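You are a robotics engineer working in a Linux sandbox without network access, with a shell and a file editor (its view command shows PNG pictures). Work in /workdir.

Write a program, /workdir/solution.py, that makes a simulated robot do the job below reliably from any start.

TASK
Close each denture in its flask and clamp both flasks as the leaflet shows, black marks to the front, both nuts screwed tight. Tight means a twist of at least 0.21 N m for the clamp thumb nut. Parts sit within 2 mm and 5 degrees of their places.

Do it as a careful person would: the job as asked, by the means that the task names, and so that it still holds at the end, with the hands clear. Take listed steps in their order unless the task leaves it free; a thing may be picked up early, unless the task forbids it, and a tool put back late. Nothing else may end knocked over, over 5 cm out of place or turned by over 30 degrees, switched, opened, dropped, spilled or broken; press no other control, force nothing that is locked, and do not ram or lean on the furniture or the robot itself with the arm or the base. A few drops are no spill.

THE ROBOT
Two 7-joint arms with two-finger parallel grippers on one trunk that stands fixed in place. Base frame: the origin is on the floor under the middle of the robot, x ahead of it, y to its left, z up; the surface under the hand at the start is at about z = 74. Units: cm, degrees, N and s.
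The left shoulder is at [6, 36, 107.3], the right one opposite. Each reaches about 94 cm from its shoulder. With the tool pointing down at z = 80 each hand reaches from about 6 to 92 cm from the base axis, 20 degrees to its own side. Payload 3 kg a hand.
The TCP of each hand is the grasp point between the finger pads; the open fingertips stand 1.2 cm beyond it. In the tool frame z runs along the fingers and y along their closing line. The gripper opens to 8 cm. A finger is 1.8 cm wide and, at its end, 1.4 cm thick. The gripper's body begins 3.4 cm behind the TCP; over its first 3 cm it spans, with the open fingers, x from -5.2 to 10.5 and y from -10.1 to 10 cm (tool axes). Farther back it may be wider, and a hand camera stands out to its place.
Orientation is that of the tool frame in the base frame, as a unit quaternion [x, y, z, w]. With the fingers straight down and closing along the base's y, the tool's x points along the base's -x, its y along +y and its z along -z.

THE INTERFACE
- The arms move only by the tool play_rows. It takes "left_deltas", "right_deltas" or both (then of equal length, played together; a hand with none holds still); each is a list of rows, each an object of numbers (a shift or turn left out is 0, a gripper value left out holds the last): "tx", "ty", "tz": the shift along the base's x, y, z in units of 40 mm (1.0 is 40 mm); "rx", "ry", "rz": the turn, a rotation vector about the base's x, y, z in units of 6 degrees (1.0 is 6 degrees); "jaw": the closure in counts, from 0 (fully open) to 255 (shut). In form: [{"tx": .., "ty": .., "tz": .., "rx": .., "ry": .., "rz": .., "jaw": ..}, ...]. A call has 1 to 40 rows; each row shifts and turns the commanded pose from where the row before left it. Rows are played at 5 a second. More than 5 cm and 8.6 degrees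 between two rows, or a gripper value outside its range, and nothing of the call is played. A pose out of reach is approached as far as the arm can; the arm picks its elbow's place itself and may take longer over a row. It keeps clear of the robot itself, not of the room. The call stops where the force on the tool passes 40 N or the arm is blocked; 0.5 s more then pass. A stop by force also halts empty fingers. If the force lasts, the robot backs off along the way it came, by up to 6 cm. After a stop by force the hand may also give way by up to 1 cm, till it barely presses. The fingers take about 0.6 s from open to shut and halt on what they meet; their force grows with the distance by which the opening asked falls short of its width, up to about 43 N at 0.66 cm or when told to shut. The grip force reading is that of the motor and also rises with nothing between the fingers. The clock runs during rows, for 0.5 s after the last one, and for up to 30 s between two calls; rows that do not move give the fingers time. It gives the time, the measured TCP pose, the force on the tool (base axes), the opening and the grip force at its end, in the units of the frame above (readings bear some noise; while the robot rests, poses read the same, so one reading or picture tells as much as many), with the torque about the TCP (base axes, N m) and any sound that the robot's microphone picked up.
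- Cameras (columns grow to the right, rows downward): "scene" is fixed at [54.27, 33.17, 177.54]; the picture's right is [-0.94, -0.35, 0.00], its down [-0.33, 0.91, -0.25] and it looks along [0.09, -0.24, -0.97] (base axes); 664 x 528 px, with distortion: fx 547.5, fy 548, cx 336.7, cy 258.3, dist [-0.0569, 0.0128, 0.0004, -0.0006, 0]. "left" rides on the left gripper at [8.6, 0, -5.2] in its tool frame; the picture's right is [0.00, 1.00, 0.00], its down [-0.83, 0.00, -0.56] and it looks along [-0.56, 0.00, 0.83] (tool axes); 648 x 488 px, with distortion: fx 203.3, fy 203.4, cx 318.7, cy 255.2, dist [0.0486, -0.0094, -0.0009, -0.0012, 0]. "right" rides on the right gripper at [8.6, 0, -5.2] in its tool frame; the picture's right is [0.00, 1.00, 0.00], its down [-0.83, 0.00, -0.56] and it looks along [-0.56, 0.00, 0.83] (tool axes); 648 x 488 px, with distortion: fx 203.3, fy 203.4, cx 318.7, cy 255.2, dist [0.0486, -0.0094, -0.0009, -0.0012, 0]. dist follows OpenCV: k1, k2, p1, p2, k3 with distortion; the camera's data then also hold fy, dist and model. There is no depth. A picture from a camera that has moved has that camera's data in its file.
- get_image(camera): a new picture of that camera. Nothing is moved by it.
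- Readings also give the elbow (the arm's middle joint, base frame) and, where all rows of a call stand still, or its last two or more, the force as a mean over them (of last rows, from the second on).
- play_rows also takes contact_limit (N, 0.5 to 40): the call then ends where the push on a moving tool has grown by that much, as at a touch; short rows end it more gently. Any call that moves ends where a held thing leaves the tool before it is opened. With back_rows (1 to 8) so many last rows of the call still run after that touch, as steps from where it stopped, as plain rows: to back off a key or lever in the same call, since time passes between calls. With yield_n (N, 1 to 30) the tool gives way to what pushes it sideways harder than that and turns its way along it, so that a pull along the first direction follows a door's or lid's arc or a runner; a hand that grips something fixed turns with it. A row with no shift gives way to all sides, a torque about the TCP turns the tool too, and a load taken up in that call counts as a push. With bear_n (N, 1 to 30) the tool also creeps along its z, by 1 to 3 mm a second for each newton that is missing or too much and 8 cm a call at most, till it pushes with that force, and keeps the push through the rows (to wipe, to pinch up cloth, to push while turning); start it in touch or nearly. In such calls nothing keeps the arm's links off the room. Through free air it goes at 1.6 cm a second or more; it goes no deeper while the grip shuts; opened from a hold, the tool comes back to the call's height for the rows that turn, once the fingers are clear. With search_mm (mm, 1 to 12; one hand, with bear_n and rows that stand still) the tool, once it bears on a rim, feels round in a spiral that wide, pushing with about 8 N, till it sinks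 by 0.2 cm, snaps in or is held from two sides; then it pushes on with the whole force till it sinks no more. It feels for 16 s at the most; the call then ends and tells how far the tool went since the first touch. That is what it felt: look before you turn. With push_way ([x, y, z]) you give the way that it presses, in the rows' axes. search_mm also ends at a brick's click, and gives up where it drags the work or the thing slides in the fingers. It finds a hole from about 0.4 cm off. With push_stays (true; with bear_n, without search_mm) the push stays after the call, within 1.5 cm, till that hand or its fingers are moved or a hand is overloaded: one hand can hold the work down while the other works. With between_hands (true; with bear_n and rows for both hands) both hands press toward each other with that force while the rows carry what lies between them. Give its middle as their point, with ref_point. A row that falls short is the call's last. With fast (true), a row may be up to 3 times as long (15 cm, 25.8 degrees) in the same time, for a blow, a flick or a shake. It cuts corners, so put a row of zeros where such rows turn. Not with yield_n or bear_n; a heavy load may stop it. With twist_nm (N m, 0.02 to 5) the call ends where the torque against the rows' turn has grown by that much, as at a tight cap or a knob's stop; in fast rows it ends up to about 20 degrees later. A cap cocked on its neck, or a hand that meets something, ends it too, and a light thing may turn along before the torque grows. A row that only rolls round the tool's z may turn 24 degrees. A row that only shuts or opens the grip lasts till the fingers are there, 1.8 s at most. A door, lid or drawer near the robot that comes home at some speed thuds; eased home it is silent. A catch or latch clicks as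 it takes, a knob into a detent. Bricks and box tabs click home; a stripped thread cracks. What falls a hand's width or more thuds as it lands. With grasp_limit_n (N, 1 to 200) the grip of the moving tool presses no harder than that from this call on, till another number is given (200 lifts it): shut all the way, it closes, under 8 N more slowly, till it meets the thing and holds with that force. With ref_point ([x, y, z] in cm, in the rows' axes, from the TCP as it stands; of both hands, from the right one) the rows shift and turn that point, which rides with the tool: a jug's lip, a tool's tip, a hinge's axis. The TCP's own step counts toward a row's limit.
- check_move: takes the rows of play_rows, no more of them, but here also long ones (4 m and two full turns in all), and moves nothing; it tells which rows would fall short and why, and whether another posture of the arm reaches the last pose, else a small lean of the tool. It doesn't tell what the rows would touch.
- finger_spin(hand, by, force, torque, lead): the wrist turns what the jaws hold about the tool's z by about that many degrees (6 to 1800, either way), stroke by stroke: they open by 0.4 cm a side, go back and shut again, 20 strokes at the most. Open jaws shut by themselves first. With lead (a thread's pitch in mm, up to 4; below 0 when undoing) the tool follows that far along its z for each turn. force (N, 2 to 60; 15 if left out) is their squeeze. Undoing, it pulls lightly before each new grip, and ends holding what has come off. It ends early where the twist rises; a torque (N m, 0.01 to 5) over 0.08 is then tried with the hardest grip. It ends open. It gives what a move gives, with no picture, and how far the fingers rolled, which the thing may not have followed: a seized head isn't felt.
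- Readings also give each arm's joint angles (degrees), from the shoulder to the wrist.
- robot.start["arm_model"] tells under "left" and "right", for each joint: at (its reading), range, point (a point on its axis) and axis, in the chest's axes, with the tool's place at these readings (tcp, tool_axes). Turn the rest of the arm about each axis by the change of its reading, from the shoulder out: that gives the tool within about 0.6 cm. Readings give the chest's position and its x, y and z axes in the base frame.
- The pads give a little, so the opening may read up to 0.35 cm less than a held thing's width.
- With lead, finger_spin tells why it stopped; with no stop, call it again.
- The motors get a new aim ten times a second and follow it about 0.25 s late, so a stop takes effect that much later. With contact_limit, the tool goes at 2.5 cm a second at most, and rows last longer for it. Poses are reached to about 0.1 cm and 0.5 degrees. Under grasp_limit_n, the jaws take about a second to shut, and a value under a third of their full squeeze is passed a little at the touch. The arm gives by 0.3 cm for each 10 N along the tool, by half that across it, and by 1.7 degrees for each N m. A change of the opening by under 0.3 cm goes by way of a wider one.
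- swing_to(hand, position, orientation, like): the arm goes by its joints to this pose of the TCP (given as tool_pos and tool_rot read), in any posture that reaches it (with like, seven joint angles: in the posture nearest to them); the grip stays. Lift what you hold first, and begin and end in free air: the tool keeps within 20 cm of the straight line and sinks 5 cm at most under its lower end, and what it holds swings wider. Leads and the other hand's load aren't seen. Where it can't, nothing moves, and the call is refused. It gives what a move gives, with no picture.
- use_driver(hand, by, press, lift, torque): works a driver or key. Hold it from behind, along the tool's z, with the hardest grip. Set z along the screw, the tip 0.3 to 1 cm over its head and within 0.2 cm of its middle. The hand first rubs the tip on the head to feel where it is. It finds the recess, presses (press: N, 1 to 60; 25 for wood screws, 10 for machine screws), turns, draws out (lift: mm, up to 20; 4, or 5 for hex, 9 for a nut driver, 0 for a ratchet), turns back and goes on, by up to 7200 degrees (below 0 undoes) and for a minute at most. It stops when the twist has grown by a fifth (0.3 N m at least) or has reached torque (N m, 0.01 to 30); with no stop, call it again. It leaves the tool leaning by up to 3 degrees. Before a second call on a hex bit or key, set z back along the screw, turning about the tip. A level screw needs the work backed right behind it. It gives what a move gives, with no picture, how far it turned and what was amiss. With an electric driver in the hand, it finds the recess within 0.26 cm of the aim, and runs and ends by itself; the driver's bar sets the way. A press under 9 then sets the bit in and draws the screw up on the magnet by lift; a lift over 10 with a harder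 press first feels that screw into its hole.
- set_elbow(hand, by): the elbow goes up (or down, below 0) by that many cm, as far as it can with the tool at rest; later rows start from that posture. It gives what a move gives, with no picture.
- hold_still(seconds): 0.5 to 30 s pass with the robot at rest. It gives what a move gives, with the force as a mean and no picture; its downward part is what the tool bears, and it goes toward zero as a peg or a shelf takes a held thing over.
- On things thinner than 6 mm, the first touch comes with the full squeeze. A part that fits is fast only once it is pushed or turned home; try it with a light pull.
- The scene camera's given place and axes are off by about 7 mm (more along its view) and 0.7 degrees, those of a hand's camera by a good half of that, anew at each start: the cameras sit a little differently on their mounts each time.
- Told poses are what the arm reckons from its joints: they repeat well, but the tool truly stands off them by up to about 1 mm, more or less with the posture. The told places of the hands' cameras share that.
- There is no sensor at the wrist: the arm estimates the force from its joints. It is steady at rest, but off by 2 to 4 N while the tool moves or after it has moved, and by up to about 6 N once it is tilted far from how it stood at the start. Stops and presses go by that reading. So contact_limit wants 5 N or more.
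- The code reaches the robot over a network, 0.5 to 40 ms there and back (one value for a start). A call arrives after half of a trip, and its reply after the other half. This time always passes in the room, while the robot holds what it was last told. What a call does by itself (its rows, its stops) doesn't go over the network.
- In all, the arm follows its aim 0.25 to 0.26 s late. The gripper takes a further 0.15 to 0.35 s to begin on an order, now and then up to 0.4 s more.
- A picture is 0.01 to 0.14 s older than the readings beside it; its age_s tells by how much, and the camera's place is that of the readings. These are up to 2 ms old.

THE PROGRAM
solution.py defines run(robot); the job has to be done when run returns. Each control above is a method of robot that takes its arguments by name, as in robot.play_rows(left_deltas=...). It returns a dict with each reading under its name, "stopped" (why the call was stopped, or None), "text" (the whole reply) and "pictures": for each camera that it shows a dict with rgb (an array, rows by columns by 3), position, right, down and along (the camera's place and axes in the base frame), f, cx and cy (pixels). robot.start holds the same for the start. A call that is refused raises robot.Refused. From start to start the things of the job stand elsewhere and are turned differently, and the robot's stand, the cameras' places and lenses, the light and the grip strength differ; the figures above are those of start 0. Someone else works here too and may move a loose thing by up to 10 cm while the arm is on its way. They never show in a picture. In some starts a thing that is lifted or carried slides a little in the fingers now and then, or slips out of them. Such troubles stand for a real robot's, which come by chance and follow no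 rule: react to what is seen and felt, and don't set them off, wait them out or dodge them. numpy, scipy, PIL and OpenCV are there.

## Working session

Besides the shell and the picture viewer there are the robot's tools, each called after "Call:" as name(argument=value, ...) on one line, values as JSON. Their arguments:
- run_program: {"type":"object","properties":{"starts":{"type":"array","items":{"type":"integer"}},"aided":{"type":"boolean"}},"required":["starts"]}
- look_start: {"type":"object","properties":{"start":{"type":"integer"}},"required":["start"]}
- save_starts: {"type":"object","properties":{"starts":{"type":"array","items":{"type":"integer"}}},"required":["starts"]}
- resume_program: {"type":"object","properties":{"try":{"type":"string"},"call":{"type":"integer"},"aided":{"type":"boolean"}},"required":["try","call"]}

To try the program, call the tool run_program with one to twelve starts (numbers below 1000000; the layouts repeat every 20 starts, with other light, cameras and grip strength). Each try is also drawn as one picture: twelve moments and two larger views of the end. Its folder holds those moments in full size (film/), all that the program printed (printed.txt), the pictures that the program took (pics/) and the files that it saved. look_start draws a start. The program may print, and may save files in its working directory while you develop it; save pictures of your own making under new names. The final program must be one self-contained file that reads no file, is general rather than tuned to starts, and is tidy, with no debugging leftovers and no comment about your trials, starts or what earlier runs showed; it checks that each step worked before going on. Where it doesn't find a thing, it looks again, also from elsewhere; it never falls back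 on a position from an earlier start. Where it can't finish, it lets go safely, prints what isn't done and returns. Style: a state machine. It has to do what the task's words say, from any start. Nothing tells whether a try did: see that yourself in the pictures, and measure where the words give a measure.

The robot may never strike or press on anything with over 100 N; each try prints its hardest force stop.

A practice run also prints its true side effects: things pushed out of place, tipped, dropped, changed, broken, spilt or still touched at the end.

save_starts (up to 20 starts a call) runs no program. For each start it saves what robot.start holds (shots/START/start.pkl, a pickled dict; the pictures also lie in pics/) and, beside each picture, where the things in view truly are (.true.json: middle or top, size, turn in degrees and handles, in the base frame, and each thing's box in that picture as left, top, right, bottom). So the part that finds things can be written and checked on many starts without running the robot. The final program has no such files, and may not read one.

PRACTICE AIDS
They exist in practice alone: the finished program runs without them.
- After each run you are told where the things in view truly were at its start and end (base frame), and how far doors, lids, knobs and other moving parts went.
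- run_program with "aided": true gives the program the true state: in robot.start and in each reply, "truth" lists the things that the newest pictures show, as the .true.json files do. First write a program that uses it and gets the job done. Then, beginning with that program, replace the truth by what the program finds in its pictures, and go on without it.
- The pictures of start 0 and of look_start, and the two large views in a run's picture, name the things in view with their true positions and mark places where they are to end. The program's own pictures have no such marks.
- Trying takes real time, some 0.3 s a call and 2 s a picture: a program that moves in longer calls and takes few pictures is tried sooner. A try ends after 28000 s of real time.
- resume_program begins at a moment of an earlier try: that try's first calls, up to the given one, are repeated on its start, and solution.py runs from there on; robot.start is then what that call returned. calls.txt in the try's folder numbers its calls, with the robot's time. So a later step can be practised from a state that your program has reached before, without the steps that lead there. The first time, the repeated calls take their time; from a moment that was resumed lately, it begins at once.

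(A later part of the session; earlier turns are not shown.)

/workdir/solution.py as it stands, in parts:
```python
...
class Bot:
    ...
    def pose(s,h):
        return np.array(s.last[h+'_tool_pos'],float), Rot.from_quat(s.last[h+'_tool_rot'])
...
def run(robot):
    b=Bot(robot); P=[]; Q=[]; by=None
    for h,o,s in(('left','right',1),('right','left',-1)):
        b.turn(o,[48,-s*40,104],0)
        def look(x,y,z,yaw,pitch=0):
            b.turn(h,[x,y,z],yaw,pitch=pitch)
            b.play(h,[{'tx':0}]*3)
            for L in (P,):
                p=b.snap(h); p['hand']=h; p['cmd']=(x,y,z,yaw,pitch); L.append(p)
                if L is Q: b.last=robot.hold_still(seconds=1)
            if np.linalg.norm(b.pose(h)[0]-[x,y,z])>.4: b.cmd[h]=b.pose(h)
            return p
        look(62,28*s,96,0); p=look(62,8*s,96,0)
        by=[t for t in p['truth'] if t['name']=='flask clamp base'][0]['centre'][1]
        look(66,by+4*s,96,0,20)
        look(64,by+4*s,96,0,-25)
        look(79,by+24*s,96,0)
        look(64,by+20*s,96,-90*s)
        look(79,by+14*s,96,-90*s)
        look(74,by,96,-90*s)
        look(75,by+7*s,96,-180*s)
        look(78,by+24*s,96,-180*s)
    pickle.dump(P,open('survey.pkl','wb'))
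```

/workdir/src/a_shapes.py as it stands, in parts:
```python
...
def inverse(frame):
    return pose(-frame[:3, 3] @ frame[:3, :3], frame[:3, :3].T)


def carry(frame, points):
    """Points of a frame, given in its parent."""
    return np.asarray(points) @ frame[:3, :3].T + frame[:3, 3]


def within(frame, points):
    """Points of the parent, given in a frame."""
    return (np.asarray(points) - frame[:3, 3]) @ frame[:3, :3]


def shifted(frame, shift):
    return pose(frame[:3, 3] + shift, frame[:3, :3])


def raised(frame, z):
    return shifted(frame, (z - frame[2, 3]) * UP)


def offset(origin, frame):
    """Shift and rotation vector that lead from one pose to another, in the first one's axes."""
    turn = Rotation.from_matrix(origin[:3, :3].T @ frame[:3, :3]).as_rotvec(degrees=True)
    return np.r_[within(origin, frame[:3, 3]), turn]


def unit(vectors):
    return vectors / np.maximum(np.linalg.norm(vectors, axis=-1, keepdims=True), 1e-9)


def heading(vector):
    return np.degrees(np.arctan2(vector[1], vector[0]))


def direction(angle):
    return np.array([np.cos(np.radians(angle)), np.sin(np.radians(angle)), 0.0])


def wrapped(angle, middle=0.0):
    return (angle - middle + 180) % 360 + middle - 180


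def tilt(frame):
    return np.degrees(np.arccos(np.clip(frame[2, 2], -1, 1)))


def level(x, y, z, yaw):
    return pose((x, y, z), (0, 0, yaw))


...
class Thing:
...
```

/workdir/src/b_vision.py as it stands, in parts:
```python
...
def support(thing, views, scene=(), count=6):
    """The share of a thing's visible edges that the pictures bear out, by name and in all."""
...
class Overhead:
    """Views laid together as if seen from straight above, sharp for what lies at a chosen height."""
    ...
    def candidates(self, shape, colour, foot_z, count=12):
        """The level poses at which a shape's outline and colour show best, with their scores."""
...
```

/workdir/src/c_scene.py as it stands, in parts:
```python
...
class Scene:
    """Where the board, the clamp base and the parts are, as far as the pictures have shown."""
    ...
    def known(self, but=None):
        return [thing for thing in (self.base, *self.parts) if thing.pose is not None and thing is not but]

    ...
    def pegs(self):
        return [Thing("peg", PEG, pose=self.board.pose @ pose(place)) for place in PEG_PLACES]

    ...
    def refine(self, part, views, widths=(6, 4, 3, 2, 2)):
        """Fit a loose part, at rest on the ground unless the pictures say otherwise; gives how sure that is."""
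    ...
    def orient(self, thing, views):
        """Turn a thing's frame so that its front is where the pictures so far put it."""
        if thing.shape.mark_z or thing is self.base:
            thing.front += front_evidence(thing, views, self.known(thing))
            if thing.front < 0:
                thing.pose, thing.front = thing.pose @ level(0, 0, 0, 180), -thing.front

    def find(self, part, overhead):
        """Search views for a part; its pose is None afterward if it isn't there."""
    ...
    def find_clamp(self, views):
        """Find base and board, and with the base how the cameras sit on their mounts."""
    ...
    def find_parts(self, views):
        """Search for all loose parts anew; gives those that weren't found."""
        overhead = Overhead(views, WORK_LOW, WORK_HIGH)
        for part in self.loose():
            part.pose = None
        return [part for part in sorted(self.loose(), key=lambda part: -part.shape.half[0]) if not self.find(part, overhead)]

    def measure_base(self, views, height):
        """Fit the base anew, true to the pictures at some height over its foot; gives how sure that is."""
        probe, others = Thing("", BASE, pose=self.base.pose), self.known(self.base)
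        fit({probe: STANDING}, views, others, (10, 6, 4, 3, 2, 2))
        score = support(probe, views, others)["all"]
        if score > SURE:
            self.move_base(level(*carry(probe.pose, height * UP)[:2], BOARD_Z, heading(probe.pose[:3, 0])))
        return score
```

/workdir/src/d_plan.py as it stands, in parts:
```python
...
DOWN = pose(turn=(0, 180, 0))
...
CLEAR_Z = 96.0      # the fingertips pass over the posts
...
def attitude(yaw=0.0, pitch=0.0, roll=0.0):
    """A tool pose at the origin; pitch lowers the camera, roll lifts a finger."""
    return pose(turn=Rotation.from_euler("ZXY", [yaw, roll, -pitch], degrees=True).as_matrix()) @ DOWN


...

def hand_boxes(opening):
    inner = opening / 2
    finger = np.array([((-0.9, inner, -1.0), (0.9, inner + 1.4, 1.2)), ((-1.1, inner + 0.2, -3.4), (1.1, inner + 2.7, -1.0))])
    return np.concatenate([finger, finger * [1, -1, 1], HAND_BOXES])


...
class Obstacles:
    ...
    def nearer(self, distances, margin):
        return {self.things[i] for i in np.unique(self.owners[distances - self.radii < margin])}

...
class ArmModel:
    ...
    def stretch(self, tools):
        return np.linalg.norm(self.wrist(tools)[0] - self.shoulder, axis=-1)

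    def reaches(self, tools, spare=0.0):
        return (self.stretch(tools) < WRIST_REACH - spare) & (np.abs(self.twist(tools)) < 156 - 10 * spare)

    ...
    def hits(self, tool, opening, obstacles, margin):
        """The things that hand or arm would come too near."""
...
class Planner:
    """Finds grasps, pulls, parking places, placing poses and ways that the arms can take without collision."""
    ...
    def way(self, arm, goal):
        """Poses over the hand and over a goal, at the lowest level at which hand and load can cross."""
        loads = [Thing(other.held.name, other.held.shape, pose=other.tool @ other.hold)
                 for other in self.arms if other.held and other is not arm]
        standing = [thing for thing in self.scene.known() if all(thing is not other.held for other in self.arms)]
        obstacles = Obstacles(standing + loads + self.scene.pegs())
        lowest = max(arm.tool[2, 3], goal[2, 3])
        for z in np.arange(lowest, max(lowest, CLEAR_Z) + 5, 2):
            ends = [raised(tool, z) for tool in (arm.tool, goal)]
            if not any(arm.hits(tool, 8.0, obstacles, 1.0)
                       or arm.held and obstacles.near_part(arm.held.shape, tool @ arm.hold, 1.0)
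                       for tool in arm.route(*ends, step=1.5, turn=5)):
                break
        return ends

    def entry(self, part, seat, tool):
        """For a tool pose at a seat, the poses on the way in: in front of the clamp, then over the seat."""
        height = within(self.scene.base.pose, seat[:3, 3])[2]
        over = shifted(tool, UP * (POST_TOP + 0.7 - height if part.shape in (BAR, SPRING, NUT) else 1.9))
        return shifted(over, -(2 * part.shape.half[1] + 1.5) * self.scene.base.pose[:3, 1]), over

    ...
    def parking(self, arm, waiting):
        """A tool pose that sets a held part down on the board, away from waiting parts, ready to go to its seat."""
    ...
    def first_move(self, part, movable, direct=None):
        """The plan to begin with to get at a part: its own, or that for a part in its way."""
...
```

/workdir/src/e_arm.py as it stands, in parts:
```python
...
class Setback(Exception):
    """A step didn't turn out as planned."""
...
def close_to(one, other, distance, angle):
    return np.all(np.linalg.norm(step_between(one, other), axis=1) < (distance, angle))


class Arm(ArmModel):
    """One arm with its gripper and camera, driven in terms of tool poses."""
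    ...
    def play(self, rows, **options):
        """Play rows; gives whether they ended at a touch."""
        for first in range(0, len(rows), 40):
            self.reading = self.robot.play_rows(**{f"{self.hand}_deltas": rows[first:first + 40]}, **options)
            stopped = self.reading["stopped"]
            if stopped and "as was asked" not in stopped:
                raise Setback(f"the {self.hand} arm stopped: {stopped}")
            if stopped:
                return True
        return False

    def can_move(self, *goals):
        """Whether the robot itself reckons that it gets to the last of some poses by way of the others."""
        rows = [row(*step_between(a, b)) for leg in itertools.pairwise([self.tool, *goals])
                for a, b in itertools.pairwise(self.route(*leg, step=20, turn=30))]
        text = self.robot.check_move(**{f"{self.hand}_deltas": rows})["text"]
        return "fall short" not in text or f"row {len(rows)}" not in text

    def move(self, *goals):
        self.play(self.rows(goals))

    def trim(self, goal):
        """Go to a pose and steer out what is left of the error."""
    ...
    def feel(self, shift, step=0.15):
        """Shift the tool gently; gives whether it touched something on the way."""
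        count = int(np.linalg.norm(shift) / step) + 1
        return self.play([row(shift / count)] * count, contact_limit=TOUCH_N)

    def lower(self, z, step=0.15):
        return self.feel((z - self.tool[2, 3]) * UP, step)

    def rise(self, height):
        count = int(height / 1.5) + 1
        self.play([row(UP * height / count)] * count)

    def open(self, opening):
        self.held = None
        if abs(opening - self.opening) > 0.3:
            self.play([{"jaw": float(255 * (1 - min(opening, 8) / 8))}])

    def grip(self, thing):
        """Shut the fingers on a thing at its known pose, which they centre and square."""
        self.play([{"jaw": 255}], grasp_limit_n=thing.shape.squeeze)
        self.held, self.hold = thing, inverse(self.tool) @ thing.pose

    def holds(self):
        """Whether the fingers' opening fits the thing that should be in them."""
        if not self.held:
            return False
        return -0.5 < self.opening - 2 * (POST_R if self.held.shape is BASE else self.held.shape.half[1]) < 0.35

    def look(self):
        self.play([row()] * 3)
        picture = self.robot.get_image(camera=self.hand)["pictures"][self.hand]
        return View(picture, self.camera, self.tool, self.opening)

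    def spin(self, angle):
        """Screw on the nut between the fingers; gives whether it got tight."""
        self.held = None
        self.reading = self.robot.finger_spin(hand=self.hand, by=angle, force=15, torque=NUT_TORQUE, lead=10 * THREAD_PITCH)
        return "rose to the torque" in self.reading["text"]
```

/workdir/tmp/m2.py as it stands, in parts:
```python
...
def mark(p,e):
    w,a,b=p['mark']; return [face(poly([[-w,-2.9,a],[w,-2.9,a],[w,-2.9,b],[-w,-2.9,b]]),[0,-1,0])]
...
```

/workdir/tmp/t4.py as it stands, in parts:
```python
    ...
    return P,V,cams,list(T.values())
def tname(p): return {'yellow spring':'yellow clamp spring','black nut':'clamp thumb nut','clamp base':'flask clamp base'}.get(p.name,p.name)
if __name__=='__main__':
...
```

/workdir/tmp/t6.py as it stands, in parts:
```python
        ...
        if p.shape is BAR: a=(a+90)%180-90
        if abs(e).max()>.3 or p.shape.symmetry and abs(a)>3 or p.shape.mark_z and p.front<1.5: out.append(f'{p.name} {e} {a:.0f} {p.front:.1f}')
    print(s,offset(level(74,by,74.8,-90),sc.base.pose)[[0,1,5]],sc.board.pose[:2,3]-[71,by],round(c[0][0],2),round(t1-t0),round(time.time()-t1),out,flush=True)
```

```bash
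cd /workdir && python3 - <<'E'
s=open('src/e_arm.py').read()
s=s.replace('''        return "fall short" not in text or f"row {len(rows)}" not in text''','''        return not text.partition(" (")[0].endswith(f" {len(rows)}")''')
open('src/e_arm.py','w').write(s)
E
cat > src/f_job.py <<'E'


# ----------------------------------------------------------------------------------- state machine

# Where a hand looks from in a survey: x, y out to its own side from the base, yaw and pitch.
STATIONS = ((62, 8, 0, 0), (62, 28, 0, 0), (79, 24, 0, 0), (64, 4, 0, -25), (64, 20, -90, 0), (72, 2, -90, 0), (75, 7, -180, 0))
MOST_SETBACKS = 15
MOST_MOVES = 10     # of any one part


class Job:
    """The state machine: each state is a method that does one step, checks it and returns the next state."""

    def __init__(self, robot):
        self.robot = robot
        self.arms = [Arm(robot, hand) for hand in SIDE]
        self.scene = Scene()
        self.planner = Planner(self.scene, self.arms)
        self.plan = None
        self.waiting = []       # parts that a parked one must leave room for
        self.seat = None        # of the part being placed, in the base's frame
        self.tight = []         # nuts that were found tight since any last turned
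        self.tries = Counter()

    def run(self):
        state = self.survey
        while state:
            try:
                state = state()
            except (Setback, self.robot.Refused) as setback:
                print(f"Setback: {setback}")
                state = None if state == self.finish else self.recover if self.may("setback", MOST_SETBACKS) else self.finish
        undone = [f"the {part.name} is not in its place" for part in self.scene.loose()]
        undone += ["the nuts are not both tight"] * (len(self.tight) < 2)
        print("Not done: " + "; ".join(undone) + "." if undone else "Both flasks are closed and clamped.")

    # Helpers of the states

    def may(self, step, most):
        self.tries[step] += 1
        return self.tries[step] <= most

    def other(self, arm):
        return self.arms[arm is self.arms[0]]

    def base_holder(self):
        return next((arm for arm in self.arms if arm.held is self.scene.base), None)

    def withdraw(self, arm):
        if not arm.held and not close_to(arm.tool, arm.rest, 1, 5):
            arm.move(*self.planner.way(arm, arm.rest), arm.rest)

    def travel(self, arm, goal):
        self.withdraw(self.other(arm))
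        arm.move(*self.planner.way(arm, goal))
        if not close_to(arm.tool, goal, 0.2, 1):
            arm.move(goal)

    def look_from(self, arm, tool):
        self.travel(arm, tool)
        return arm.look()

    def measure_hold(self, arm, view):
        """Fit the held part, which may have slid in the fingers."""
        part, others = arm.held, self.scene.known(arm.held)
        part.pose = arm.tool @ arm.hold
        fit({part: HELD}, [view], others, (16, 12, 8, 6, 4, 3, 2, 2))
        if not arm.holds():
            raise Setback(f"the {part.name} isn't in the fingers as it should be")
        arm.hold = inverse(arm.tool) @ part.pose

    def measure_base(self, view, height):
        if self.scene.measure_base([view], height) < SURE:
            raise Setback("the clamp base isn't where it was")

    # States

    def survey(self):
        """Look over the board with both hands and find all that is loose; look from elsewhere if something is missing."""
        scene, views = self.scene, []
        aside = 3 * direction(120 * self.tries["search"]) + 2 * UP if self.tries["search"] else 0
        for arm, (x, y, yaw, pitch) in itertools.product(self.arms, STATIONS):
            middle = 0 if scene.base.pose is None else scene.base.pose[1, 3]
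            views.append(self.look_from(arm, pose(np.add((x, middle + arm.side * y, CLEAR_Z), aside)) @ attitude(arm.side * yaw, pitch)))
            if scene.base.pose is None:
                for _, scene.base.pose in Overhead(views, WORK_LOW, WORK_HIGH).candidates(BASE, "blue", BOARD_Z, 1):
                    pass
        if scene.board.pose is None and (scene.base.pose is None or not scene.find_clamp(views)):
            scene.base.pose, missing = None, [scene.base]
        else:
            scene.measure_base(views, BASE.height)
            missing = scene.find_parts(views)
        if not missing:
            self.tries["search"] = 0
            return self.choose
        print("Not found:", ", ".join(thing.name for thing in missing))
        return self.survey if self.may("search", 3) else self.finish

    def choose(self):
        """Plan for the leaflet's next part; while the base can still be lifted, first fetch those that it would shut in."""
        base, loose, holder = self.scene.base, self.scene.loose(), self.base_holder()
        if not loose:
            return self.tighten
        empty = loose == self.scene.parts
        stranded = self.planner.stranded() if empty else []
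        self.waiting = stranded or loose[:1]
        plan = self.plan = self.planner.first_move(self.waiting[0], {*loose, *[base] * empty}, None if stranded else False)
        if not plan:
            raise Setback(f"there is no way to get at the {self.waiting[0].name}")
        if holder and (holder is plan.arm or base not in plan.blockers):
            return self.return_base
        if not plan.arm.can_move(raised(plan.arm.tool, CLEAR_Z), raised(plan.tool, CLEAR_Z), plan.tool):
            self.planner.refused.append(plan)
            return self.choose if self.may("plan", 200) else self.finish
        return self.lift_base if base in plan.blockers and not holder else self.approach

    def lift_base(self):
        """Take the empty base by a post and hold it out of the other arm's way."""
        arm, base = self.other(self.plan.arm), self.scene.base
        post = max(carry(base.pose, [(x, 0, POST_TOP - 1.4) for x in (-POST_X, POST_X)]), key=lambda point: arm.side * point[1])
        grasp = pose(post) @ attitude(wrapped(2 * heading(base.pose[:3, 1])) / 2)
        self.travel(arm, shifted(grasp, 4 * UP))
        arm.open(3)
        arm.trim(shifted(grasp, 3 * UP))
        if arm.lower(grasp[2, 3], 0.3):
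            raise Setback("the fingers met something over the post")
        arm.grip(base)
        arm.rise(5)
        arm.move(shifted(arm.tool, (-5, 23 * arm.side, 0)))
        if not arm.holds():
            raise Setback("the clamp base isn't in the fingers")
        return self.approach

    def return_base(self):
        """Set the base down where it stood."""
        self.set_down(self.base_holder(), self.scene.base.pose)
        return self.choose

    def set_down(self, arm, where):
        thing, tool = arm.held, where @ inverse(arm.hold)
        self.travel(arm, shifted(tool, 1.5 * UP))
        if not arm.holds():
            raise Setback(f"the {thing.name} isn't in the fingers")
        arm.lower(tool[2, 3] - 1)
        arm.open(arm.opening + 1.2)
        thing.pose = where
        arm.rise(4)

    def approach(self):
        """Look at the part from close by; plan anew if it isn't where it was."""
        plan, part, arm = self.plan, self.plan.part, self.plan.arm
        if not self.may(part, MOST_MOVES):
            return self.finish
        if plan.direct and part.shape.mark_z and part.front < 2 and self.may((part, "front"), 2):
            return self.find_front
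        self.travel(arm, shifted(plan.tool, 4.5 * UP))
        arm.open(plan.opening)
        before, view = part.pose, arm.look()
        if not self.scene.refine(part, [view], (10, 6, 4, 3, 2, 2)):
            raise Setback(f"the {part.name} isn't where it was")
        if not part.shape.symmetry:
            part.pose = part.pose @ level(0, 0, 0, -offset(before, part.pose)[5])
        if not close_to(before, part.pose, 0.5, 5):
            return self.choose
        plan.tool = part.pose @ inverse(before) @ plan.tool
        return self.grasp if plan.end is None else self.pull

    def find_front(self):
        """Look at a long side of a flask part, to see whether it bears the black mark."""
        part, obstacles = self.plan.part, self.planner.obstacles(self.plan.part)
        turns = np.roll((90, -90, 50, -50, 130, -130), 1 - self.tries[part, "front"])
        for height, turn, arm in itertools.product((6, 10, 14), turns, (self.plan.arm, self.other(self.plan.arm))):
            tool = pose(part.middle + height * UP) @ attitude(heading(part.pose[:3, 0]) + turn)
            if arm.reaches(tool, 0.2) and not arm.hits(tool, 8.0, obstacles, 1.0):
                self.scene.orient(part, [self.look_from(arm, tool)])
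                break
        return self.choose

    def reach_down(self):
        plan, arm = self.plan, self.plan.arm
        self.planner.refused.append(plan)
        arm.trim(shifted(plan.tool, 2.4 * UP))
        arm.lower(plan.tool[2, 3], 0.3)
        if not close_to(arm.tool, plan.tool, 0.3, 2):
            raise Setback(f"the fingers didn't get down to the {plan.part.name}")
        self.planner.refused.pop()

    def pull(self):
        """Hook a fingertip behind the part and draw it nearer."""
        plan, part, arm = self.plan, self.plan.part, self.plan.arm
        self.reach_down()
        arm.feel(plan.end[:3, 3] - plan.tool[:3, 3], 0.3)
        arm.rise(6)
        if not self.scene.find(part, Overhead([arm.look()], part.middle[:2] - 16, part.middle[:2] + 16)):
            raise Setback(f"the {part.name} isn't to be seen after the pull")
        return self.choose

    def grasp(self):
        """Grip the part, lift it a little and see how it sits in the fingers."""
        part, arm = self.plan.part, self.plan.arm
        self.reach_down()
        arm.grip(part)
        arm.hold = squared(arm.hold, part.shape)
        arm.rise(2)
        self.measure_hold(arm, arm.look())
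        return self.place if self.plan.direct else self.park

    def park(self):
        """Set the held part down where it is in nobody's way and can be grasped for its seat."""
        part, arm = self.plan.part, self.plan.arm
        tool = self.planner.parking(arm, [other for other in self.waiting if other is not part])
        if tool is None:
            return self.finish
        self.set_down(arm, tool @ arm.hold)
        view = arm.look()
        if not self.scene.refine(part, [view], (10, 6, 4, 3, 2, 2)):
            raise Setback(f"the {part.name} doesn't lie where it was set down")
        return self.choose

    def place(self):
        """Line the part up with the clamp by a picture of both, and lower it till it touches."""
        part, arm, base = self.plan.part, self.plan.arm, self.scene.base
        placing = self.planner.placing(arm, part, arm.hold, self.planner.obstacles(part))
        if not placing:
            return self.park
        _, seat, goal = placing
        view = self.look_from(arm, self.planner.entry(part, seat, goal @ inverse(arm.hold))[0])
        self.seat, goal = inverse(base.pose) @ seat, inverse(base.pose) @ goal
        self.measure_hold(arm, view)
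        self.measure_base(view, part.pose[2, 3] - BOARD_Z)
        tool = base.pose @ goal @ inverse(arm.hold)
        front, over = self.planner.entry(part, seat, tool)
        if not close_to(front, arm.tool, 0.4, 3) and self.may((part, "line up"), 5):
            return self.place
        arm.move(front)
        if arm.feel(over[:3, 3] - front[:3, 3], 0.5):
            raise Setback("the hand met something on its way into the clamp")
        arm.trim(over)
        arm.lower(tool[2, 3] - 0.6)
        if arm.tool[2, 3] < tool[2, 3] + 0.25:
            return self.start_nut if part.shape is NUT else self.release
        arm.rise(over[2, 3] - arm.tool[2, 3])
        arm.move(front)
        self.tries[part, "seat"] += 1
        if self.tries[part, "seat"] % 3:
            return self.place
        part.front = 0.0
        return self.park

    def release(self):
        """Let go of the seated part and draw the hand out of the clamp."""
        part, arm = self.plan.part, self.plan.arm
        arm.open(2 * part.shape.half[1] + 1.2)
        return self.check

    def start_nut(self):
        """Give the nut its first turn on the post."""
        self.plan.arm.spin(360)
        self.seat = shifted(self.seat, -0.6 * UP)
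        return self.check

    def check(self):
        """See that the part sits in its place."""
        part, arm, base = self.plan.part, self.plan.arm, self.scene.base
        part.pose, part.placed = base.pose @ self.seat, True
        arm.rise(part.shape.height + 1.2)
        if part.shape.symmetry:
            arm.move(shifted(arm.tool, -6 * base.pose[:3, 1]))
        view = arm.look()
        self.measure_base(view, self.seat[2, 3])
        fit({part: LOOSE}, [view], self.scene.known(part), (8, 6, 4, 3, 2, 2))
        error = offset(base.pose @ self.seat, part.pose)
        if support(part, [view], self.scene.known(part))["all"] < 0.4 or np.any(np.abs(error) > (0.5, 0.5, 0.5, 9, 9, 9 if part.shape.symmetry else 180)):
            part.placed = False
            raise Setback(f"the {part.name} doesn't sit in its place")
        return self.choose

    def tighten(self):
        """Screw the nuts down in turn, so that the bar stays level, till neither turns any more."""
        nut = self.scene.parts[-1 - self.tries["spin"] % 2]
        if not self.may("spin", 24):
            return self.finish
        middle = carry(self.scene.base.pose, (np.sign(within(self.scene.base.pose, nut.middle)[0]) * POST_X, 0, nut.pose[2, 3] - BOARD_Z + 1.5))
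        arm = min(self.arms, key=lambda arm: arm.stretch(pose(middle) @ DOWN))
        tool = pose(middle) @ attitude(heading(middle - arm.shoulder) - 45 * arm.side + 60)
        self.travel(arm, shifted(tool, 3 * UP))
        arm.open(4.6)
        arm.trim(shifted(tool, 2 * UP))
        arm.lower(tool[2, 3], 0.3)
        if arm.spin(600):
            self.tight.append(nut)
        else:
            self.tight = []
        nut.pose = shifted(nut.pose, (arm.tool[2, 3] - tool[2, 3]) * UP)
        arm.rise(3)
        return self.finish if len(self.tight) >= 3 else self.tighten

    def recover(self):
        """Set down whatever is still held, free the hands and look at everything anew."""
        for arm in self.arms:
            if not arm.holds():
                arm.open(min(arm.opening + 1.2 * bool(arm.held), 8))
            elif arm.held is not self.scene.base:
                return self.park
        if self.base_holder():
            self.return_base()
        return self.survey

    def finish(self):
        """Let go of everything and take the hands away."""
        for arm in sorted(self.arms, key=lambda arm: arm.held is self.scene.base):
            if arm.holds():
                arm.lower(TABLE_Z, 0.3)
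            if arm.held:
                arm.open(arm.opening + 1.2)
            arm.move(raised(arm.tool, arm.rest[2, 3]), arm.rest)


def run(robot):
    Job(robot).run()
E
python3 - <<'E'
s=open('/workdir/src/d_plan.py').read()
s=s.replace('''def hand_boxes(''','''def squared(hold, shape):
    """A part's pose in the tool frame, once the fingers have centred and squared it."""
    middle = carry(hold, UP * shape.height / 2) * [1, 0, 1]
    y, z = np.array([0, np.sign(hold[1, 1]) if shape.symmetry else 1, 0]), unit(hold[:3, 2] * [1, 0, 1])
    return pose(middle - z * shape.height / 2, np.c_[np.cross(y, z), y, z])


def hand_boxes(''')
open('/workdir/src/d_plan.py','w').write(s)
E
cat > src/z_debug.py <<'E'


# ---- development only
import pickle as _pk, time as _tm, traceback as _tb
np.set_printoptions(precision=2, suppress=True, linewidth=200)
_LOG = []; _REC = []; _TRUTH = []; _SNAP = []; _J = []
def _log(*a): _LOG.append(f"{len(_REC):4d} " + " ".join(str(x) for x in a))
def _tname(p): return {'yellow spring': 'yellow clamp spring', 'black nut': 'clamp thumb nut', 'clamp base': 'flask clamp base'}.get(p.name, p.name)
def _err(p):
    ts = [t for t in _TRUTH if t['name'] == _tname(p)]
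    if not ts or p.pose is None: return ''
    t = min(ts, key=lambda t: np.linalg.norm(t['centre'] - p.middle))
    a = wrapped(heading(p.pose[:3, 0]) - t['yaw']) * bool(p.shape.symmetry)
    h = POST_TOP if p.shape is BASE else p.shape.height + (.6 if p.shape.mark_z else 0)
    return f"ERR {carry(p.pose, [0, 0, h / 2]) - t['centre']} yaw {a:.1f} tilt {tilt(p.pose):.1f}/{t.get('tilt')} true {t['centre']}"
class _Proxy:
    def __init__(s, r): s.r = r; s.start = r.start; s.Refused = r.Refused
    def __getattr__(s, n):
        def f(**k):
            try: o = getattr(s.r, n)(**k)
            except s.Refused as e: _REC.append((n, k, str(e))); _log('REFUSED', e); raise
            d = dict(o); d['pictures'] = {c: {a: b for a, b in p.items() if a != 'rgb'} for c, p in o.get('pictures', {}).items()}
            _REC.append((n, k, d))
            if n == 'get_image' and o.get('truth') is not None: _TRUTH[:] = o['truth']
            if n == 'check_move' and 'short' in o['text']: _log('  check', len(next(iter(k.values()))), o['text'][:260])
            extra = [l for l in o['text'].split('\n') if not l.startswith(('time_s', 'left', 'right', 'chest')) and 'as was asked' not in l]
            if extra and n in ('play_rows', 'finger_spin'): _log('  ', n, str(extra)[:260])
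            return o
        return f
def _wrap(cls, name, after=None, before=None):
    g = getattr(cls, name)
    def f(s, *a, **k):
        if before: before(s, *a)
        o = g(s, *a, **k)
        if after: after(s, o, *a)
        return o
    f.__name__ = name; setattr(cls, name, f)
def _desc(pl):
    if pl is None: return 'NONE'
    p = pl.part; g = inverse(p.pose) @ pl.tool
    e = Rotation.from_matrix((pl.tool @ inverse(DOWN))[:3, :3]).as_euler('ZXY', degrees=True).round()
    return f"{p.name} {p.middle.round(1)} c{pl.cost:.0f} {pl.arm.hand} {'' if pl.end is None else 'PULL' + str((pl.end - pl.tool)[:2, 3].round(1))} yrp{e} {g[:3, 3].round(1)} o{pl.opening:.1f} {[b.name for b in pl.blockers]} {'direct' * pl.direct} f{p.front:.1f}"
def _state(j):
    sc = j.scene; ix = lambda p: None if p is None else -1 if p is sc.base else sc.parts.index(p)
    return dict(things=[(t.pose, t.placed, t.front) for t in (sc.board, sc.base, *sc.parts)], arms=[(a.camera.pose, a.camera.grey, ix(a.held), a.hold, a.reading and {k: v for k, v in a.reading.items() if k not in ('pictures',)}) for a in j.arms],
                plan=j.plan and (ix(j.plan.part), j.arms.index(j.plan.arm), j.plan.tool, j.plan.opening, j.plan.end, j.plan.direct), seat=j.seat)
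for _n, _f in list(vars(Job).items()):
    if callable(_f) and _f.__code__.co_argcount == 1 and _f.__doc__ and _n != 'run':
        _wrap(Job, _n, before=lambda s, n=_n: (_log(n, f'cpu{_tm.process_time():.0f}') if n in ('survey', 'recover', 'finish', 'lift_base', 'return_base', 'park', 'pull', 'find_front') else 0, _SNAP.append((len(_REC), n, _state(s)))))
_wrap(Job, 'choose', lambda s, o: _log('CHOOSE', _desc(s.plan), '->', o.__name__))
_wrap(Job, 'survey', lambda s, o: [_log('   ', p.name, _err(p), f'{p.front:.1f}') for p in (s.scene.base, *s.scene.loose())])
_wrap(Job, 'approach', lambda s, o: _log('  seen', _err(s.plan.part)))
_wrap(Job, 'measure_hold', lambda s, o, arm, v: _log('  hold', arm.hold[:3, 3], f'pitch {tilt(DOWN @ arm.hold):.1f} w{arm.opening} s{support(arm.held, [v], s.scene.known(arm.held))["all"]:.2f}', _err(arm.held)))
_wrap(Scene, 'measure_base', lambda s, o, *a: _log(f'  base s{o:.2f}', _err(s.base)))
_wrap(Arm, 'lower', lambda s, o, z, *a: _log(f'  lower touch={o} above={s.tool[2, 3] - z:.2f} F={s.reading[s.hand + "_contact_force"]}'))
_wrap(Arm, 'look', lambda s, o: (_SNAP.append((len(_REC), 'look ' + s.hand, _state(_J[0]))), setattr(s, '_view', o)))
def _check(s, o=None):
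    p = s.plan.part; _log('  CHECK', p.name, offset(s.scene.base.pose @ s.seat, p.pose), f's{support(p, [s.plan.arm._view], s.scene.known(p))["all"]:.2f}', _err(p))
_wrap(Job, 'check', _check)
_init = Setback.__init__
Setback.__init__ = lambda s, m: (_log('SETBACK', m), _check(_J[0]) if 'sit in' in m else 0, _init(s, m))[2]
def run(robot):
    job = Job(_Proxy(robot)); _J[:] = [job]
    try: job.run()
    except Exception: print(_tb.format_exc()); _log(_tb.format_exc())
    _log(f'end cpu{_tm.process_time():.0f}')
    open('log.txt', 'w').write('\n'.join(_LOG) + '\n'); _pk.dump((_REC, _SNAP), open('rec.pkl', 'wb'))
E
cat > build <<'E'
#!/bin/bash
# build        -> with debug wrapper;  build final -> without;  extra python lines can be given in $EXTRA
cd /workdir
if [ "$1" = final ]; then cat src/[a-y]_*.py > solution.py; else cat src/[a-z]_*.py > solution.py; echo "$EXTRA" >> solution.py; fi
python3 -c "import ast;ast.parse(open('solution.py').read())" && wc -l solution.py
E
chmod +x build; EXTRA="MOST_SETBACKS=2" ./build
```

```text
1539 solution.py
```

Call:
run_program(starts=[2,18], aided=true)

```text
start 2: the program ran to its end; ended at 0 s after 0 calls; force stops 0; side effects: none; picture: runs/020_start2/film.png
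truly, at the start (base frame, cm): brass flask bottom middle [59.9, 15.4, 76.1], turned 70.0 degrees; pink denture middle [73.5, 26.0, 75.6], turned -90.0 degrees; brass flask ring middle [58.8, 25.7, 76.2], turned 12.0 degrees; brass flask cover middle [86.7, 21.7, 75.5], turned 166.0 degrees; silver flask bottom middle [56.4, -14.8, 76.1], turned -110.0 degrees; red denture middle [74.0, -29.8, 75.6], turned 158.0 degrees; silver flask ring middle [57.7, -30.8, 76.2], turned 82.0 degrees; silver flask cover middle [67.1, -18.7, 75.6], turned 108.0 degrees; blue press bar middle [59.3, 0.2, 75.3], turned 146.0 degrees; yellow clamp spring middle [78.8, -12.5, 75.9], turned -109.0 degrees; yellow clamp spring middle [85.0, -1.3, 75.9], turned -157.0 degrees; clamp thumb nut middle [82.0, -16.5, 75.6], turned -90.0 degrees; clamp thumb nut middle [82.8, -24.8, 75.6], turned 126.0 degrees; flask clamp base middle [74.0, -1.5, 83.0], turned -90.0 degrees; grey parts board middle [71.0, -1.5, 75.0], turned -90.0 degrees
truly, at the end (base frame, cm): brass flask bottom middle [59.9, 15.4, 76.1], turned 70.0 degrees; pink denture middle [73.5, 26.0, 75.6], turned -90.0 degrees; brass flask ring middle [58.8, 25.7, 76.2], turned 12.0 degrees; brass flask cover middle [86.7, 21.7, 75.5], turned 166.0 degrees; silver flask bottom middle [56.4, -14.8, 76.1], turned -110.0 degrees; red denture middle [74.0, -29.8, 75.6], turned 158.0 degrees; silver flask ring middle [57.7, -30.8, 76.2], turned 82.0 degrees; silver flask cover middle [67.1, -18.7, 75.6], turned 108.0 degrees; blue press bar middle [59.3, 0.2, 75.3], turned 146.0 degrees; yellow clamp spring middle [78.8, -12.5, 75.9], turned -109.0 degrees; yellow clamp spring middle [85.0, -1.3, 75.9], turned -157.0 degrees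; clamp thumb nut middle [82.0, -16.5, 75.6], turned -90.0 degrees; clamp thumb nut middle [82.8, -24.8, 75.6], turned 126.0 degrees; flask clamp base middle [74.0, -1.5, 83.0], turned -90.0 degrees; grey parts board middle [71.0, -1.5, 75.0], turned -90.0 degrees
Traceback (most recent call last):
  File "solution.py", line 1535, in run
    try: job.run()
         ~~~~~~~^^
  File "solution.py", line 1180, in run
    state = state()
  File "solution.py", line 1505, in f
    o = g(s, *a, **k)
  File "solution.py", line 1505, in f
    o = g(s, *a, **k)
  File "solution.py", line 1235, in survey
    views.append(self.look_from(arm, pose(np.add((x, middle + arm.side * y, CLEAR_Z), aside)) @ attitude(arm.side * yaw, pitch)))
                 ~~~~~~~~~~~~~~^^^^^^^^^^^^^^^^^^^^^^^^^^^^^^^^^^^^^^^^^^^^^^^^^^^^^^^^^^^^^^^^^^^^^^^^^^^^^^^^^^^^^^^^^^^^^^^^^
  File "solution.py", line 1211, in look_from
    self.travel(arm, tool)
    ~~~~~~~~~~~^^^^^^^^^^^
  File "solution.py", line 1205, in travel
    self.withdraw(self.other(arm))
    ~~~~~~~~~~~~~^^^^^^^^^^^^^^^^^
  File "solution.py", line 1202, in withdraw
    arm.move(*self.planner.way(arm, arm.rest), arm.rest)
              ~~~~~~~~~~~~~~~~^^^^^^^^^^^^^^^
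  File "solution.py", line 882, in way
    obstacles = Obstacles(standing + loads + self.scene.pegs())
                                             ~~~~~~~~~~~~~~~^^
  File "solution.py", line 559, in pegs
    return [Thing("peg", PEG, pose=self.board.pose @ pose(place)) for place in PEG_PLACES]
                                   ~~~~~~~~~~~~~~~~^~~~~~~~~~~~~
ValueError: matmul: Input operand 0 does not have enough dimensions (has 0, gufunc core with signature (n?,k),(k,m?)->(n?,m?) requires 1)

start 18: the program ran to its end; ended at 0 s after 0 calls; force stops 0; side effects: none; picture: runs/020_start18/film.png
truly, at the start (base frame, cm): brass flask bottom middle [58.8, 20.5, 76.1], turned -14.0 degrees; pink denture middle [73.5, 31.0, 75.6], turned -90.0 degrees; brass flask ring middle [60.0, 31.7, 76.2], turned 95.0 degrees; brass flask cover middle [73.5, 20.0, 75.6], turned -90.0 degrees; silver flask bottom middle [54.5, 4.5, 75.8], turned 87.0 degrees; red denture middle [73.8, -21.9, 75.6], turned -10.0 degrees; silver flask ring middle [82.7, -26.5, 76.2], turned -3.0 degrees; silver flask cover middle [56.4, -27.8, 75.6], turned 2.0 degrees; blue press bar middle [61.3, -15.7, 75.3], turned -38.0 degrees; yellow clamp spring middle [84.1, -1.9, 75.9], turned 33.0 degrees; yellow clamp spring middle [85.5, 17.8, 75.9], turned -153.0 degrees; clamp thumb nut middle [83.3, -12.8, 75.6], turned -103.0 degrees; clamp thumb nut middle [82.0, -18.5, 75.6], turned -90.0 degrees
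truly, at the end (base frame, cm): brass flask bottom middle [58.8, 20.5, 76.1], turned -14.0 degrees; pink denture middle [73.5, 31.0, 75.6], turned -90.0 degrees; brass flask ring middle [60.0, 31.7, 76.2], turned 95.0 degrees; brass flask cover middle [73.5, 20.0, 75.6], turned -90.0 degrees; silver flask bottom middle [54.5, 4.5, 75.8], turned 87.0 degrees; red denture middle [73.8, -21.9, 75.6], turned -10.0 degrees; silver flask ring middle [82.7, -26.5, 76.2], turned -3.0 degrees; silver flask cover middle [56.4, -27.8, 75.6], turned 2.0 degrees; blue press bar middle [61.3, -15.7, 75.3], turned -38.0 degrees; yellow clamp spring middle [84.1, -1.9, 75.9], turned 33.0 degrees; yellow clamp spring middle [85.5, 17.8, 75.9], turned -153.0 degrees; clamp thumb nut middle [83.3, -12.8, 75.6], turned -103.0 degrees; clamp thumb nut middle [82.0, -18.5, 75.6], turned -90.0 degrees
Traceback (most recent call last):
  File "solution.py", line 1535, in run
    try: job.run()
         ~~~~~~~^^
  File "solution.py", line 1180, in run
    state = state()
  File "solution.py", line 1505, in f
    o = g(s, *a, **k)
  File "solution.py", line 1505, in f
    o = g(s, *a, **k)
  File "solution.py", line 1235, in survey
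    views.append(self.look_from(arm, pose(np.add((x, middle + arm.side * y, CLEAR_Z), aside)) @ attitude(arm.side * yaw, pitch)))
                 ~~~~~~~~~~~~~~^^^^^^^^^^^^^^^^^^^^^^^^^^^^^^^^^^^^^^^^^^^^^^^^^^^^^^^^^^^^^^^^^^^^^^^^^^^^^^^^^^^^^^^^^^^^^^^^^
  File "solution.py", line 1211, in look_from
    self.travel(arm, tool)
    ~~~~~~~~~~~^^^^^^^^^^^
  File "solution.py", line 1205, in travel
    self.withdraw(self.other(arm))
    ~~~~~~~~~~~~~^^^^^^^^^^^^^^^^^
  File "solution.py", line 1202, in withdraw
    arm.move(*self.planner.way(arm, arm.rest), arm.rest)
              ~~~~~~~~~~~~~~~~^^^^^^^^^^^^^^^
  File "solution.py", line 882, in way
    obstacles = Obstacles(standing + loads + self.scene.pegs())
                                             ~~~~~~~~~~~~~~~^^
  File "solution.py", line 559, in pegs
    return [Thing("peg", PEG, pose=self.board.pose @ pose(place)) for place in PEG_PLACES]
                                   ~~~~~~~~~~~~~~~~^~~~~~~~~~~~~
ValueError: matmul: Input operand 0 does not have enough dimensions (has 0, gufunc core with signature (n?,k),(k,m?)->(n?,m?) requires 1)
```

```bash
cd /workdir && python3 - <<'E'
s=open('src/d_plan.py').read()
s=s.replace('''        loads = [Thing(other''','''        lowest = max(arm.tool[2, 3], goal[2, 3])
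        if self.scene.board.pose is None:
            return [raised(tool, max(lowest, CLEAR_Z)) for tool in (arm.tool, goal)]
        loads = [Thing(other''').replace('''self.scene.pegs())
        lowest = max(arm.tool[2, 3], goal[2, 3])
''','''self.scene.pegs())
''')
open('src/d_plan.py','w').write(s)
s=open('src/z_debug.py').read()
s=s.replace("except Exception: print(_tb.format_exc());","except Exception as e: print('CRASH', e);")
open('src/z_debug.py','w').write(s)
E
EXTRA="MOST_SETBACKS=2" ./build
```

```text
1541 solution.py
```

Call:
run_program(starts=[2], aided=true)

```text
start 2: the program ran to its end; ended at 150 s after 83 calls; force stops 3, the hardest at 49 N; side effects: none; picture: runs/021_start2/film.png
truly, at the start (base frame, cm): brass flask bottom middle [59.9, 15.4, 76.1], turned 70.0 degrees; pink denture middle [73.5, 26.0, 75.6], turned -90.0 degrees; brass flask ring middle [58.8, 25.7, 76.2], turned 12.0 degrees; brass flask cover middle [86.7, 21.7, 75.5], turned 166.0 degrees; silver flask bottom middle [56.4, -14.8, 76.1], turned -110.0 degrees; red denture middle [74.0, -29.8, 75.6], turned 158.0 degrees; silver flask ring middle [57.7, -30.8, 76.2], turned 82.0 degrees; silver flask cover middle [67.1, -18.7, 75.6], turned 108.0 degrees; blue press bar middle [59.3, 0.2, 75.3], turned 146.0 degrees; yellow clamp spring middle [78.8, -12.5, 75.9], turned -109.0 degrees; yellow clamp spring middle [85.0, -1.3, 75.9], turned -157.0 degrees; clamp thumb nut middle [82.0, -16.5, 75.6], turned -90.0 degrees; clamp thumb nut middle [82.8, -24.8, 75.6], turned 126.0 degrees; flask clamp base middle [74.0, -1.5, 83.0], turned -90.0 degrees; grey parts board middle [71.0, -1.5, 75.0], turned -90.0 degrees
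truly, at the end (base frame, cm): brass flask bottom middle [59.9, 15.4, 76.1], turned 70.0 degrees; pink denture middle [74.0, 25.8, 75.6], turned -85.0 degrees; brass flask ring middle [58.8, 25.7, 76.2], turned 12.0 degrees; brass flask cover middle [86.7, 21.7, 75.5], turned 166.0 degrees; silver flask bottom middle [56.4, -14.8, 76.1], turned -110.0 degrees; red denture middle [74.0, -29.8, 75.6], turned 158.0 degrees; silver flask ring middle [57.7, -30.8, 76.2], turned 82.0 degrees; silver flask cover middle [67.1, -18.7, 75.6], turned 108.0 degrees; blue press bar middle [59.3, 0.2, 75.3], turned 146.0 degrees; yellow clamp spring middle [78.8, -12.5, 75.9], turned -109.0 degrees; yellow clamp spring middle [72.9, 12.6, 75.9], turned -174.0 degrees; clamp thumb nut middle [82.0, -16.5, 75.6], turned -90.0 degrees; clamp thumb nut middle [82.8, -24.8, 75.6], turned 126.0 degrees; flask clamp base middle [69.0, 25.7, 83.9], turned -112.0 degrees; teal t-shirt middle [68.6, -55.0, 78.5], its own corners (two of the hem, then the upper outer ends) [[73.0, -41.4, 74.6], [70.4, -55.0, 74.5], [60.9, -46.4, 74.7], [76.5, -48.0, 74.5]], the middle of its top edge [67.7, -69.0, 75.3], 13% lying open; folded teal t-shirt middle [75.2, 50.2, 76.9], turned -89.0 degrees
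Setback: the right arm stopped: stopped in row 12 (left hand): the force on the tool passed its limit at 49 N (the readings are from after the stop) (hand on the other arm); the commanded pose is now the measured one
Setback: the right arm stopped: stopped in row 2 (left hand): the force on the tool passed its limit at 45 N (the readings are from after the stop) (hand on the other arm); the commanded pose is now the measured one
Setback: the right arm stopped: stopped in row 3 (left hand): the force on the tool passed its limit at 40 N (the readings are from after the stop); the commanded pose is now the measured one
Not done: the brass flask bottom is not in its place; the pink denture is not in its place; the brass flask ring is not in its place; the brass flask cover is not in its place; the silver flask bottom is not in its place; the red denture is not in its place; the silver flask ring is not in its place; the silver flask cover is not in its place; the blue press bar is not in its place; the yellow spring is not in its place; the yellow spring is not in its place; the black nut is not in its place; the black nut is not in its place; the nuts are not both tight.
```

```bash
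cd /workdir && cat $(ls -d runs/* | tail -1)/log.txt | cut -c1-220
```

```text
   0 survey cpu0
  46   base s0.83 ERR [-0.04 -0.    0.05] yaw -0.3 tilt 0.0/0 true [74.0, -1.5, 83.0]
  46     clamp base ERR [-0.04 -0.    0.05] yaw -0.3 tilt 0.0/0 true [74.0, -1.5, 83.0] 8.6
  46     brass flask bottom ERR [ 0.    0.07 -0.01] yaw -0.3 tilt 0.0/0 true [59.9, 15.4, 76.1] 12.9
  46     pink denture ERR [0.04 0.02 0.27] yaw 0.3 tilt 3.5/0 true [73.5, 26.0, 75.6] 0.0
  46     brass flask ring ERR [ 0.02  0.08 -0.03] yaw -0.2 tilt 0.1/0 true [58.8, 25.7, 76.2] 16.5
  46     brass flask cover ERR [ 0.01  0.07 -0.02] yaw 0.5 tilt 8.2/9 true [86.7, 21.7, 75.5] 3.1
  46     silver flask bottom ERR [-0.09 -0.01 -0.06] yaw 0.1 tilt 1.1/0 true [56.4, -14.8, 76.1] 13.9
  46     red denture ERR [-0.13 -0.05  0.24] yaw -0.2 tilt 1.4/0 true [74.0, -29.8, 75.6] 0.0
  46     silver flask ring ERR [-0.14 -0.02 -0.05] yaw -0.1 tilt 0.2/0 true [57.7, -30.8, 76.2] 4.2
  46     silver flask cover ERR [-0.1  -0.05 -0.04] yaw -0.0 tilt 0.0/0 true [67.1, -18.7, 75.6] 5.4
  46     blue press bar ERR [-0.05 -0.   -0.06] yaw -0.4 tilt 0.0/0 true [59.3, 0.2, 75.3] 0.0
  46     yellow spring ERR [-0.09 -0.04 -0.03] yaw 0.0 tilt 0.0/0 true [78.8, -12.5, 75.9] 0.0
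  46     yellow spring ERR [-0.02  0.02 -0.03] yaw 0.0 tilt 0.0/0 true [85.0, -1.3, 75.9] 0.0
  46     black nut ERR [-0.12 -0.07 -0.02] yaw -0.0 tilt 0.0/0 true [82.8, -24.8, 75.6] 0.0
  46     black nut ERR [-0.1  -0.05 -0.02] yaw 0.0 tilt 0.0/0 true [82.0, -16.5, 75.6] 0.0
  47 CHOOSE yellow spring [85.  -1.3 75.9] c109 right  yrp[-164.    0.   30.] [0.  0.  2.2] o3.3 ['clamp base']  f0.0 -> lift_base
  47 lift_base cpu21
  57   lower touch=False above=0.08 F=[-0.1, 0.2, 2.2]
  65   seen ERR [-0.1   0.01 -0.  ] yaw 0.0 tilt 0.0/0 true [85.0, -1.3, 75.9]
  68   lower touch=False above=-0.05 F=[-0.7, 0.4, 1.4]
  72   hold [-1.22  0.    2.  ] pitch 31.0 w1.73 s0.75 ERR [-0.2   0.03 -0.25] yaw -0.0 tilt 1.1/0 true [85.0, -1.3, 77.9]
  72 park cpu21
  73    play_rows ['stops so far: 1, the hardest at 49 N', 'stopped in row 12 (left hand): the force on the tool passed its limit at 49 N (the readings are from after the stop) (hand on the other arm); the commanded pose
  73 SETBACK the right arm stopped: stopped in row 12 (left hand): the force on the tool passed its limit at 49 N (the readings are from after the stop) (hand on the other arm); the commanded pose is now the measured one
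  73 recover cpu22
  73 park cpu22
  74    play_rows ['stops so far: 1, the hardest at 49 N']
  75    play_rows ['stops so far: 2, the hardest at 49 N', 'stopped in row 2 (left hand): the force on the tool passed its limit at 45 N (the readings are from after the stop) (hand on the other arm); the commanded pose 
  75 SETBACK the right arm stopped: stopped in row 2 (left hand): the force on the tool passed its limit at 45 N (the readings are from after the stop) (hand on the other arm); the commanded pose is now the measured one
  75 recover cpu22
  75 park cpu22
  76    play_rows ['stops so far: 2, the hardest at 49 N']
  77    play_rows ['stops so far: 3, the hardest at 49 N', 'stopped in row 3 (left hand): the force on the tool passed its limit at 40 N (the readings are from after the stop); the commanded pose is now the measured one'
  77 SETBACK the right arm stopped: stopped in row 3 (left hand): the force on the tool passed its limit at 40 N (the readings are from after the stop); the commanded pose is now the measured one
  77 finish cpu22
  78    play_rows ['stops so far: 3, the hardest at 49 N']
  78   lower touch=True above=19.74 F=[-0.8, -0.4, -0.6]
  79    play_rows ['heard: thud', 'stops so far: 3, the hardest at 49 N']
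  80    play_rows ['stops so far: 3, the hardest at 49 N']
  81    play_rows ['stops so far: 3, the hardest at 49 N']
  81   lower touch=True above=19.82 F=[1.0, 0.1, -12.0]
  82    play_rows ['stops so far: 3, the hardest at 49 N']
  83    play_rows ['stops so far: 3, the hardest at 49 N']
  83 end cpu23
```

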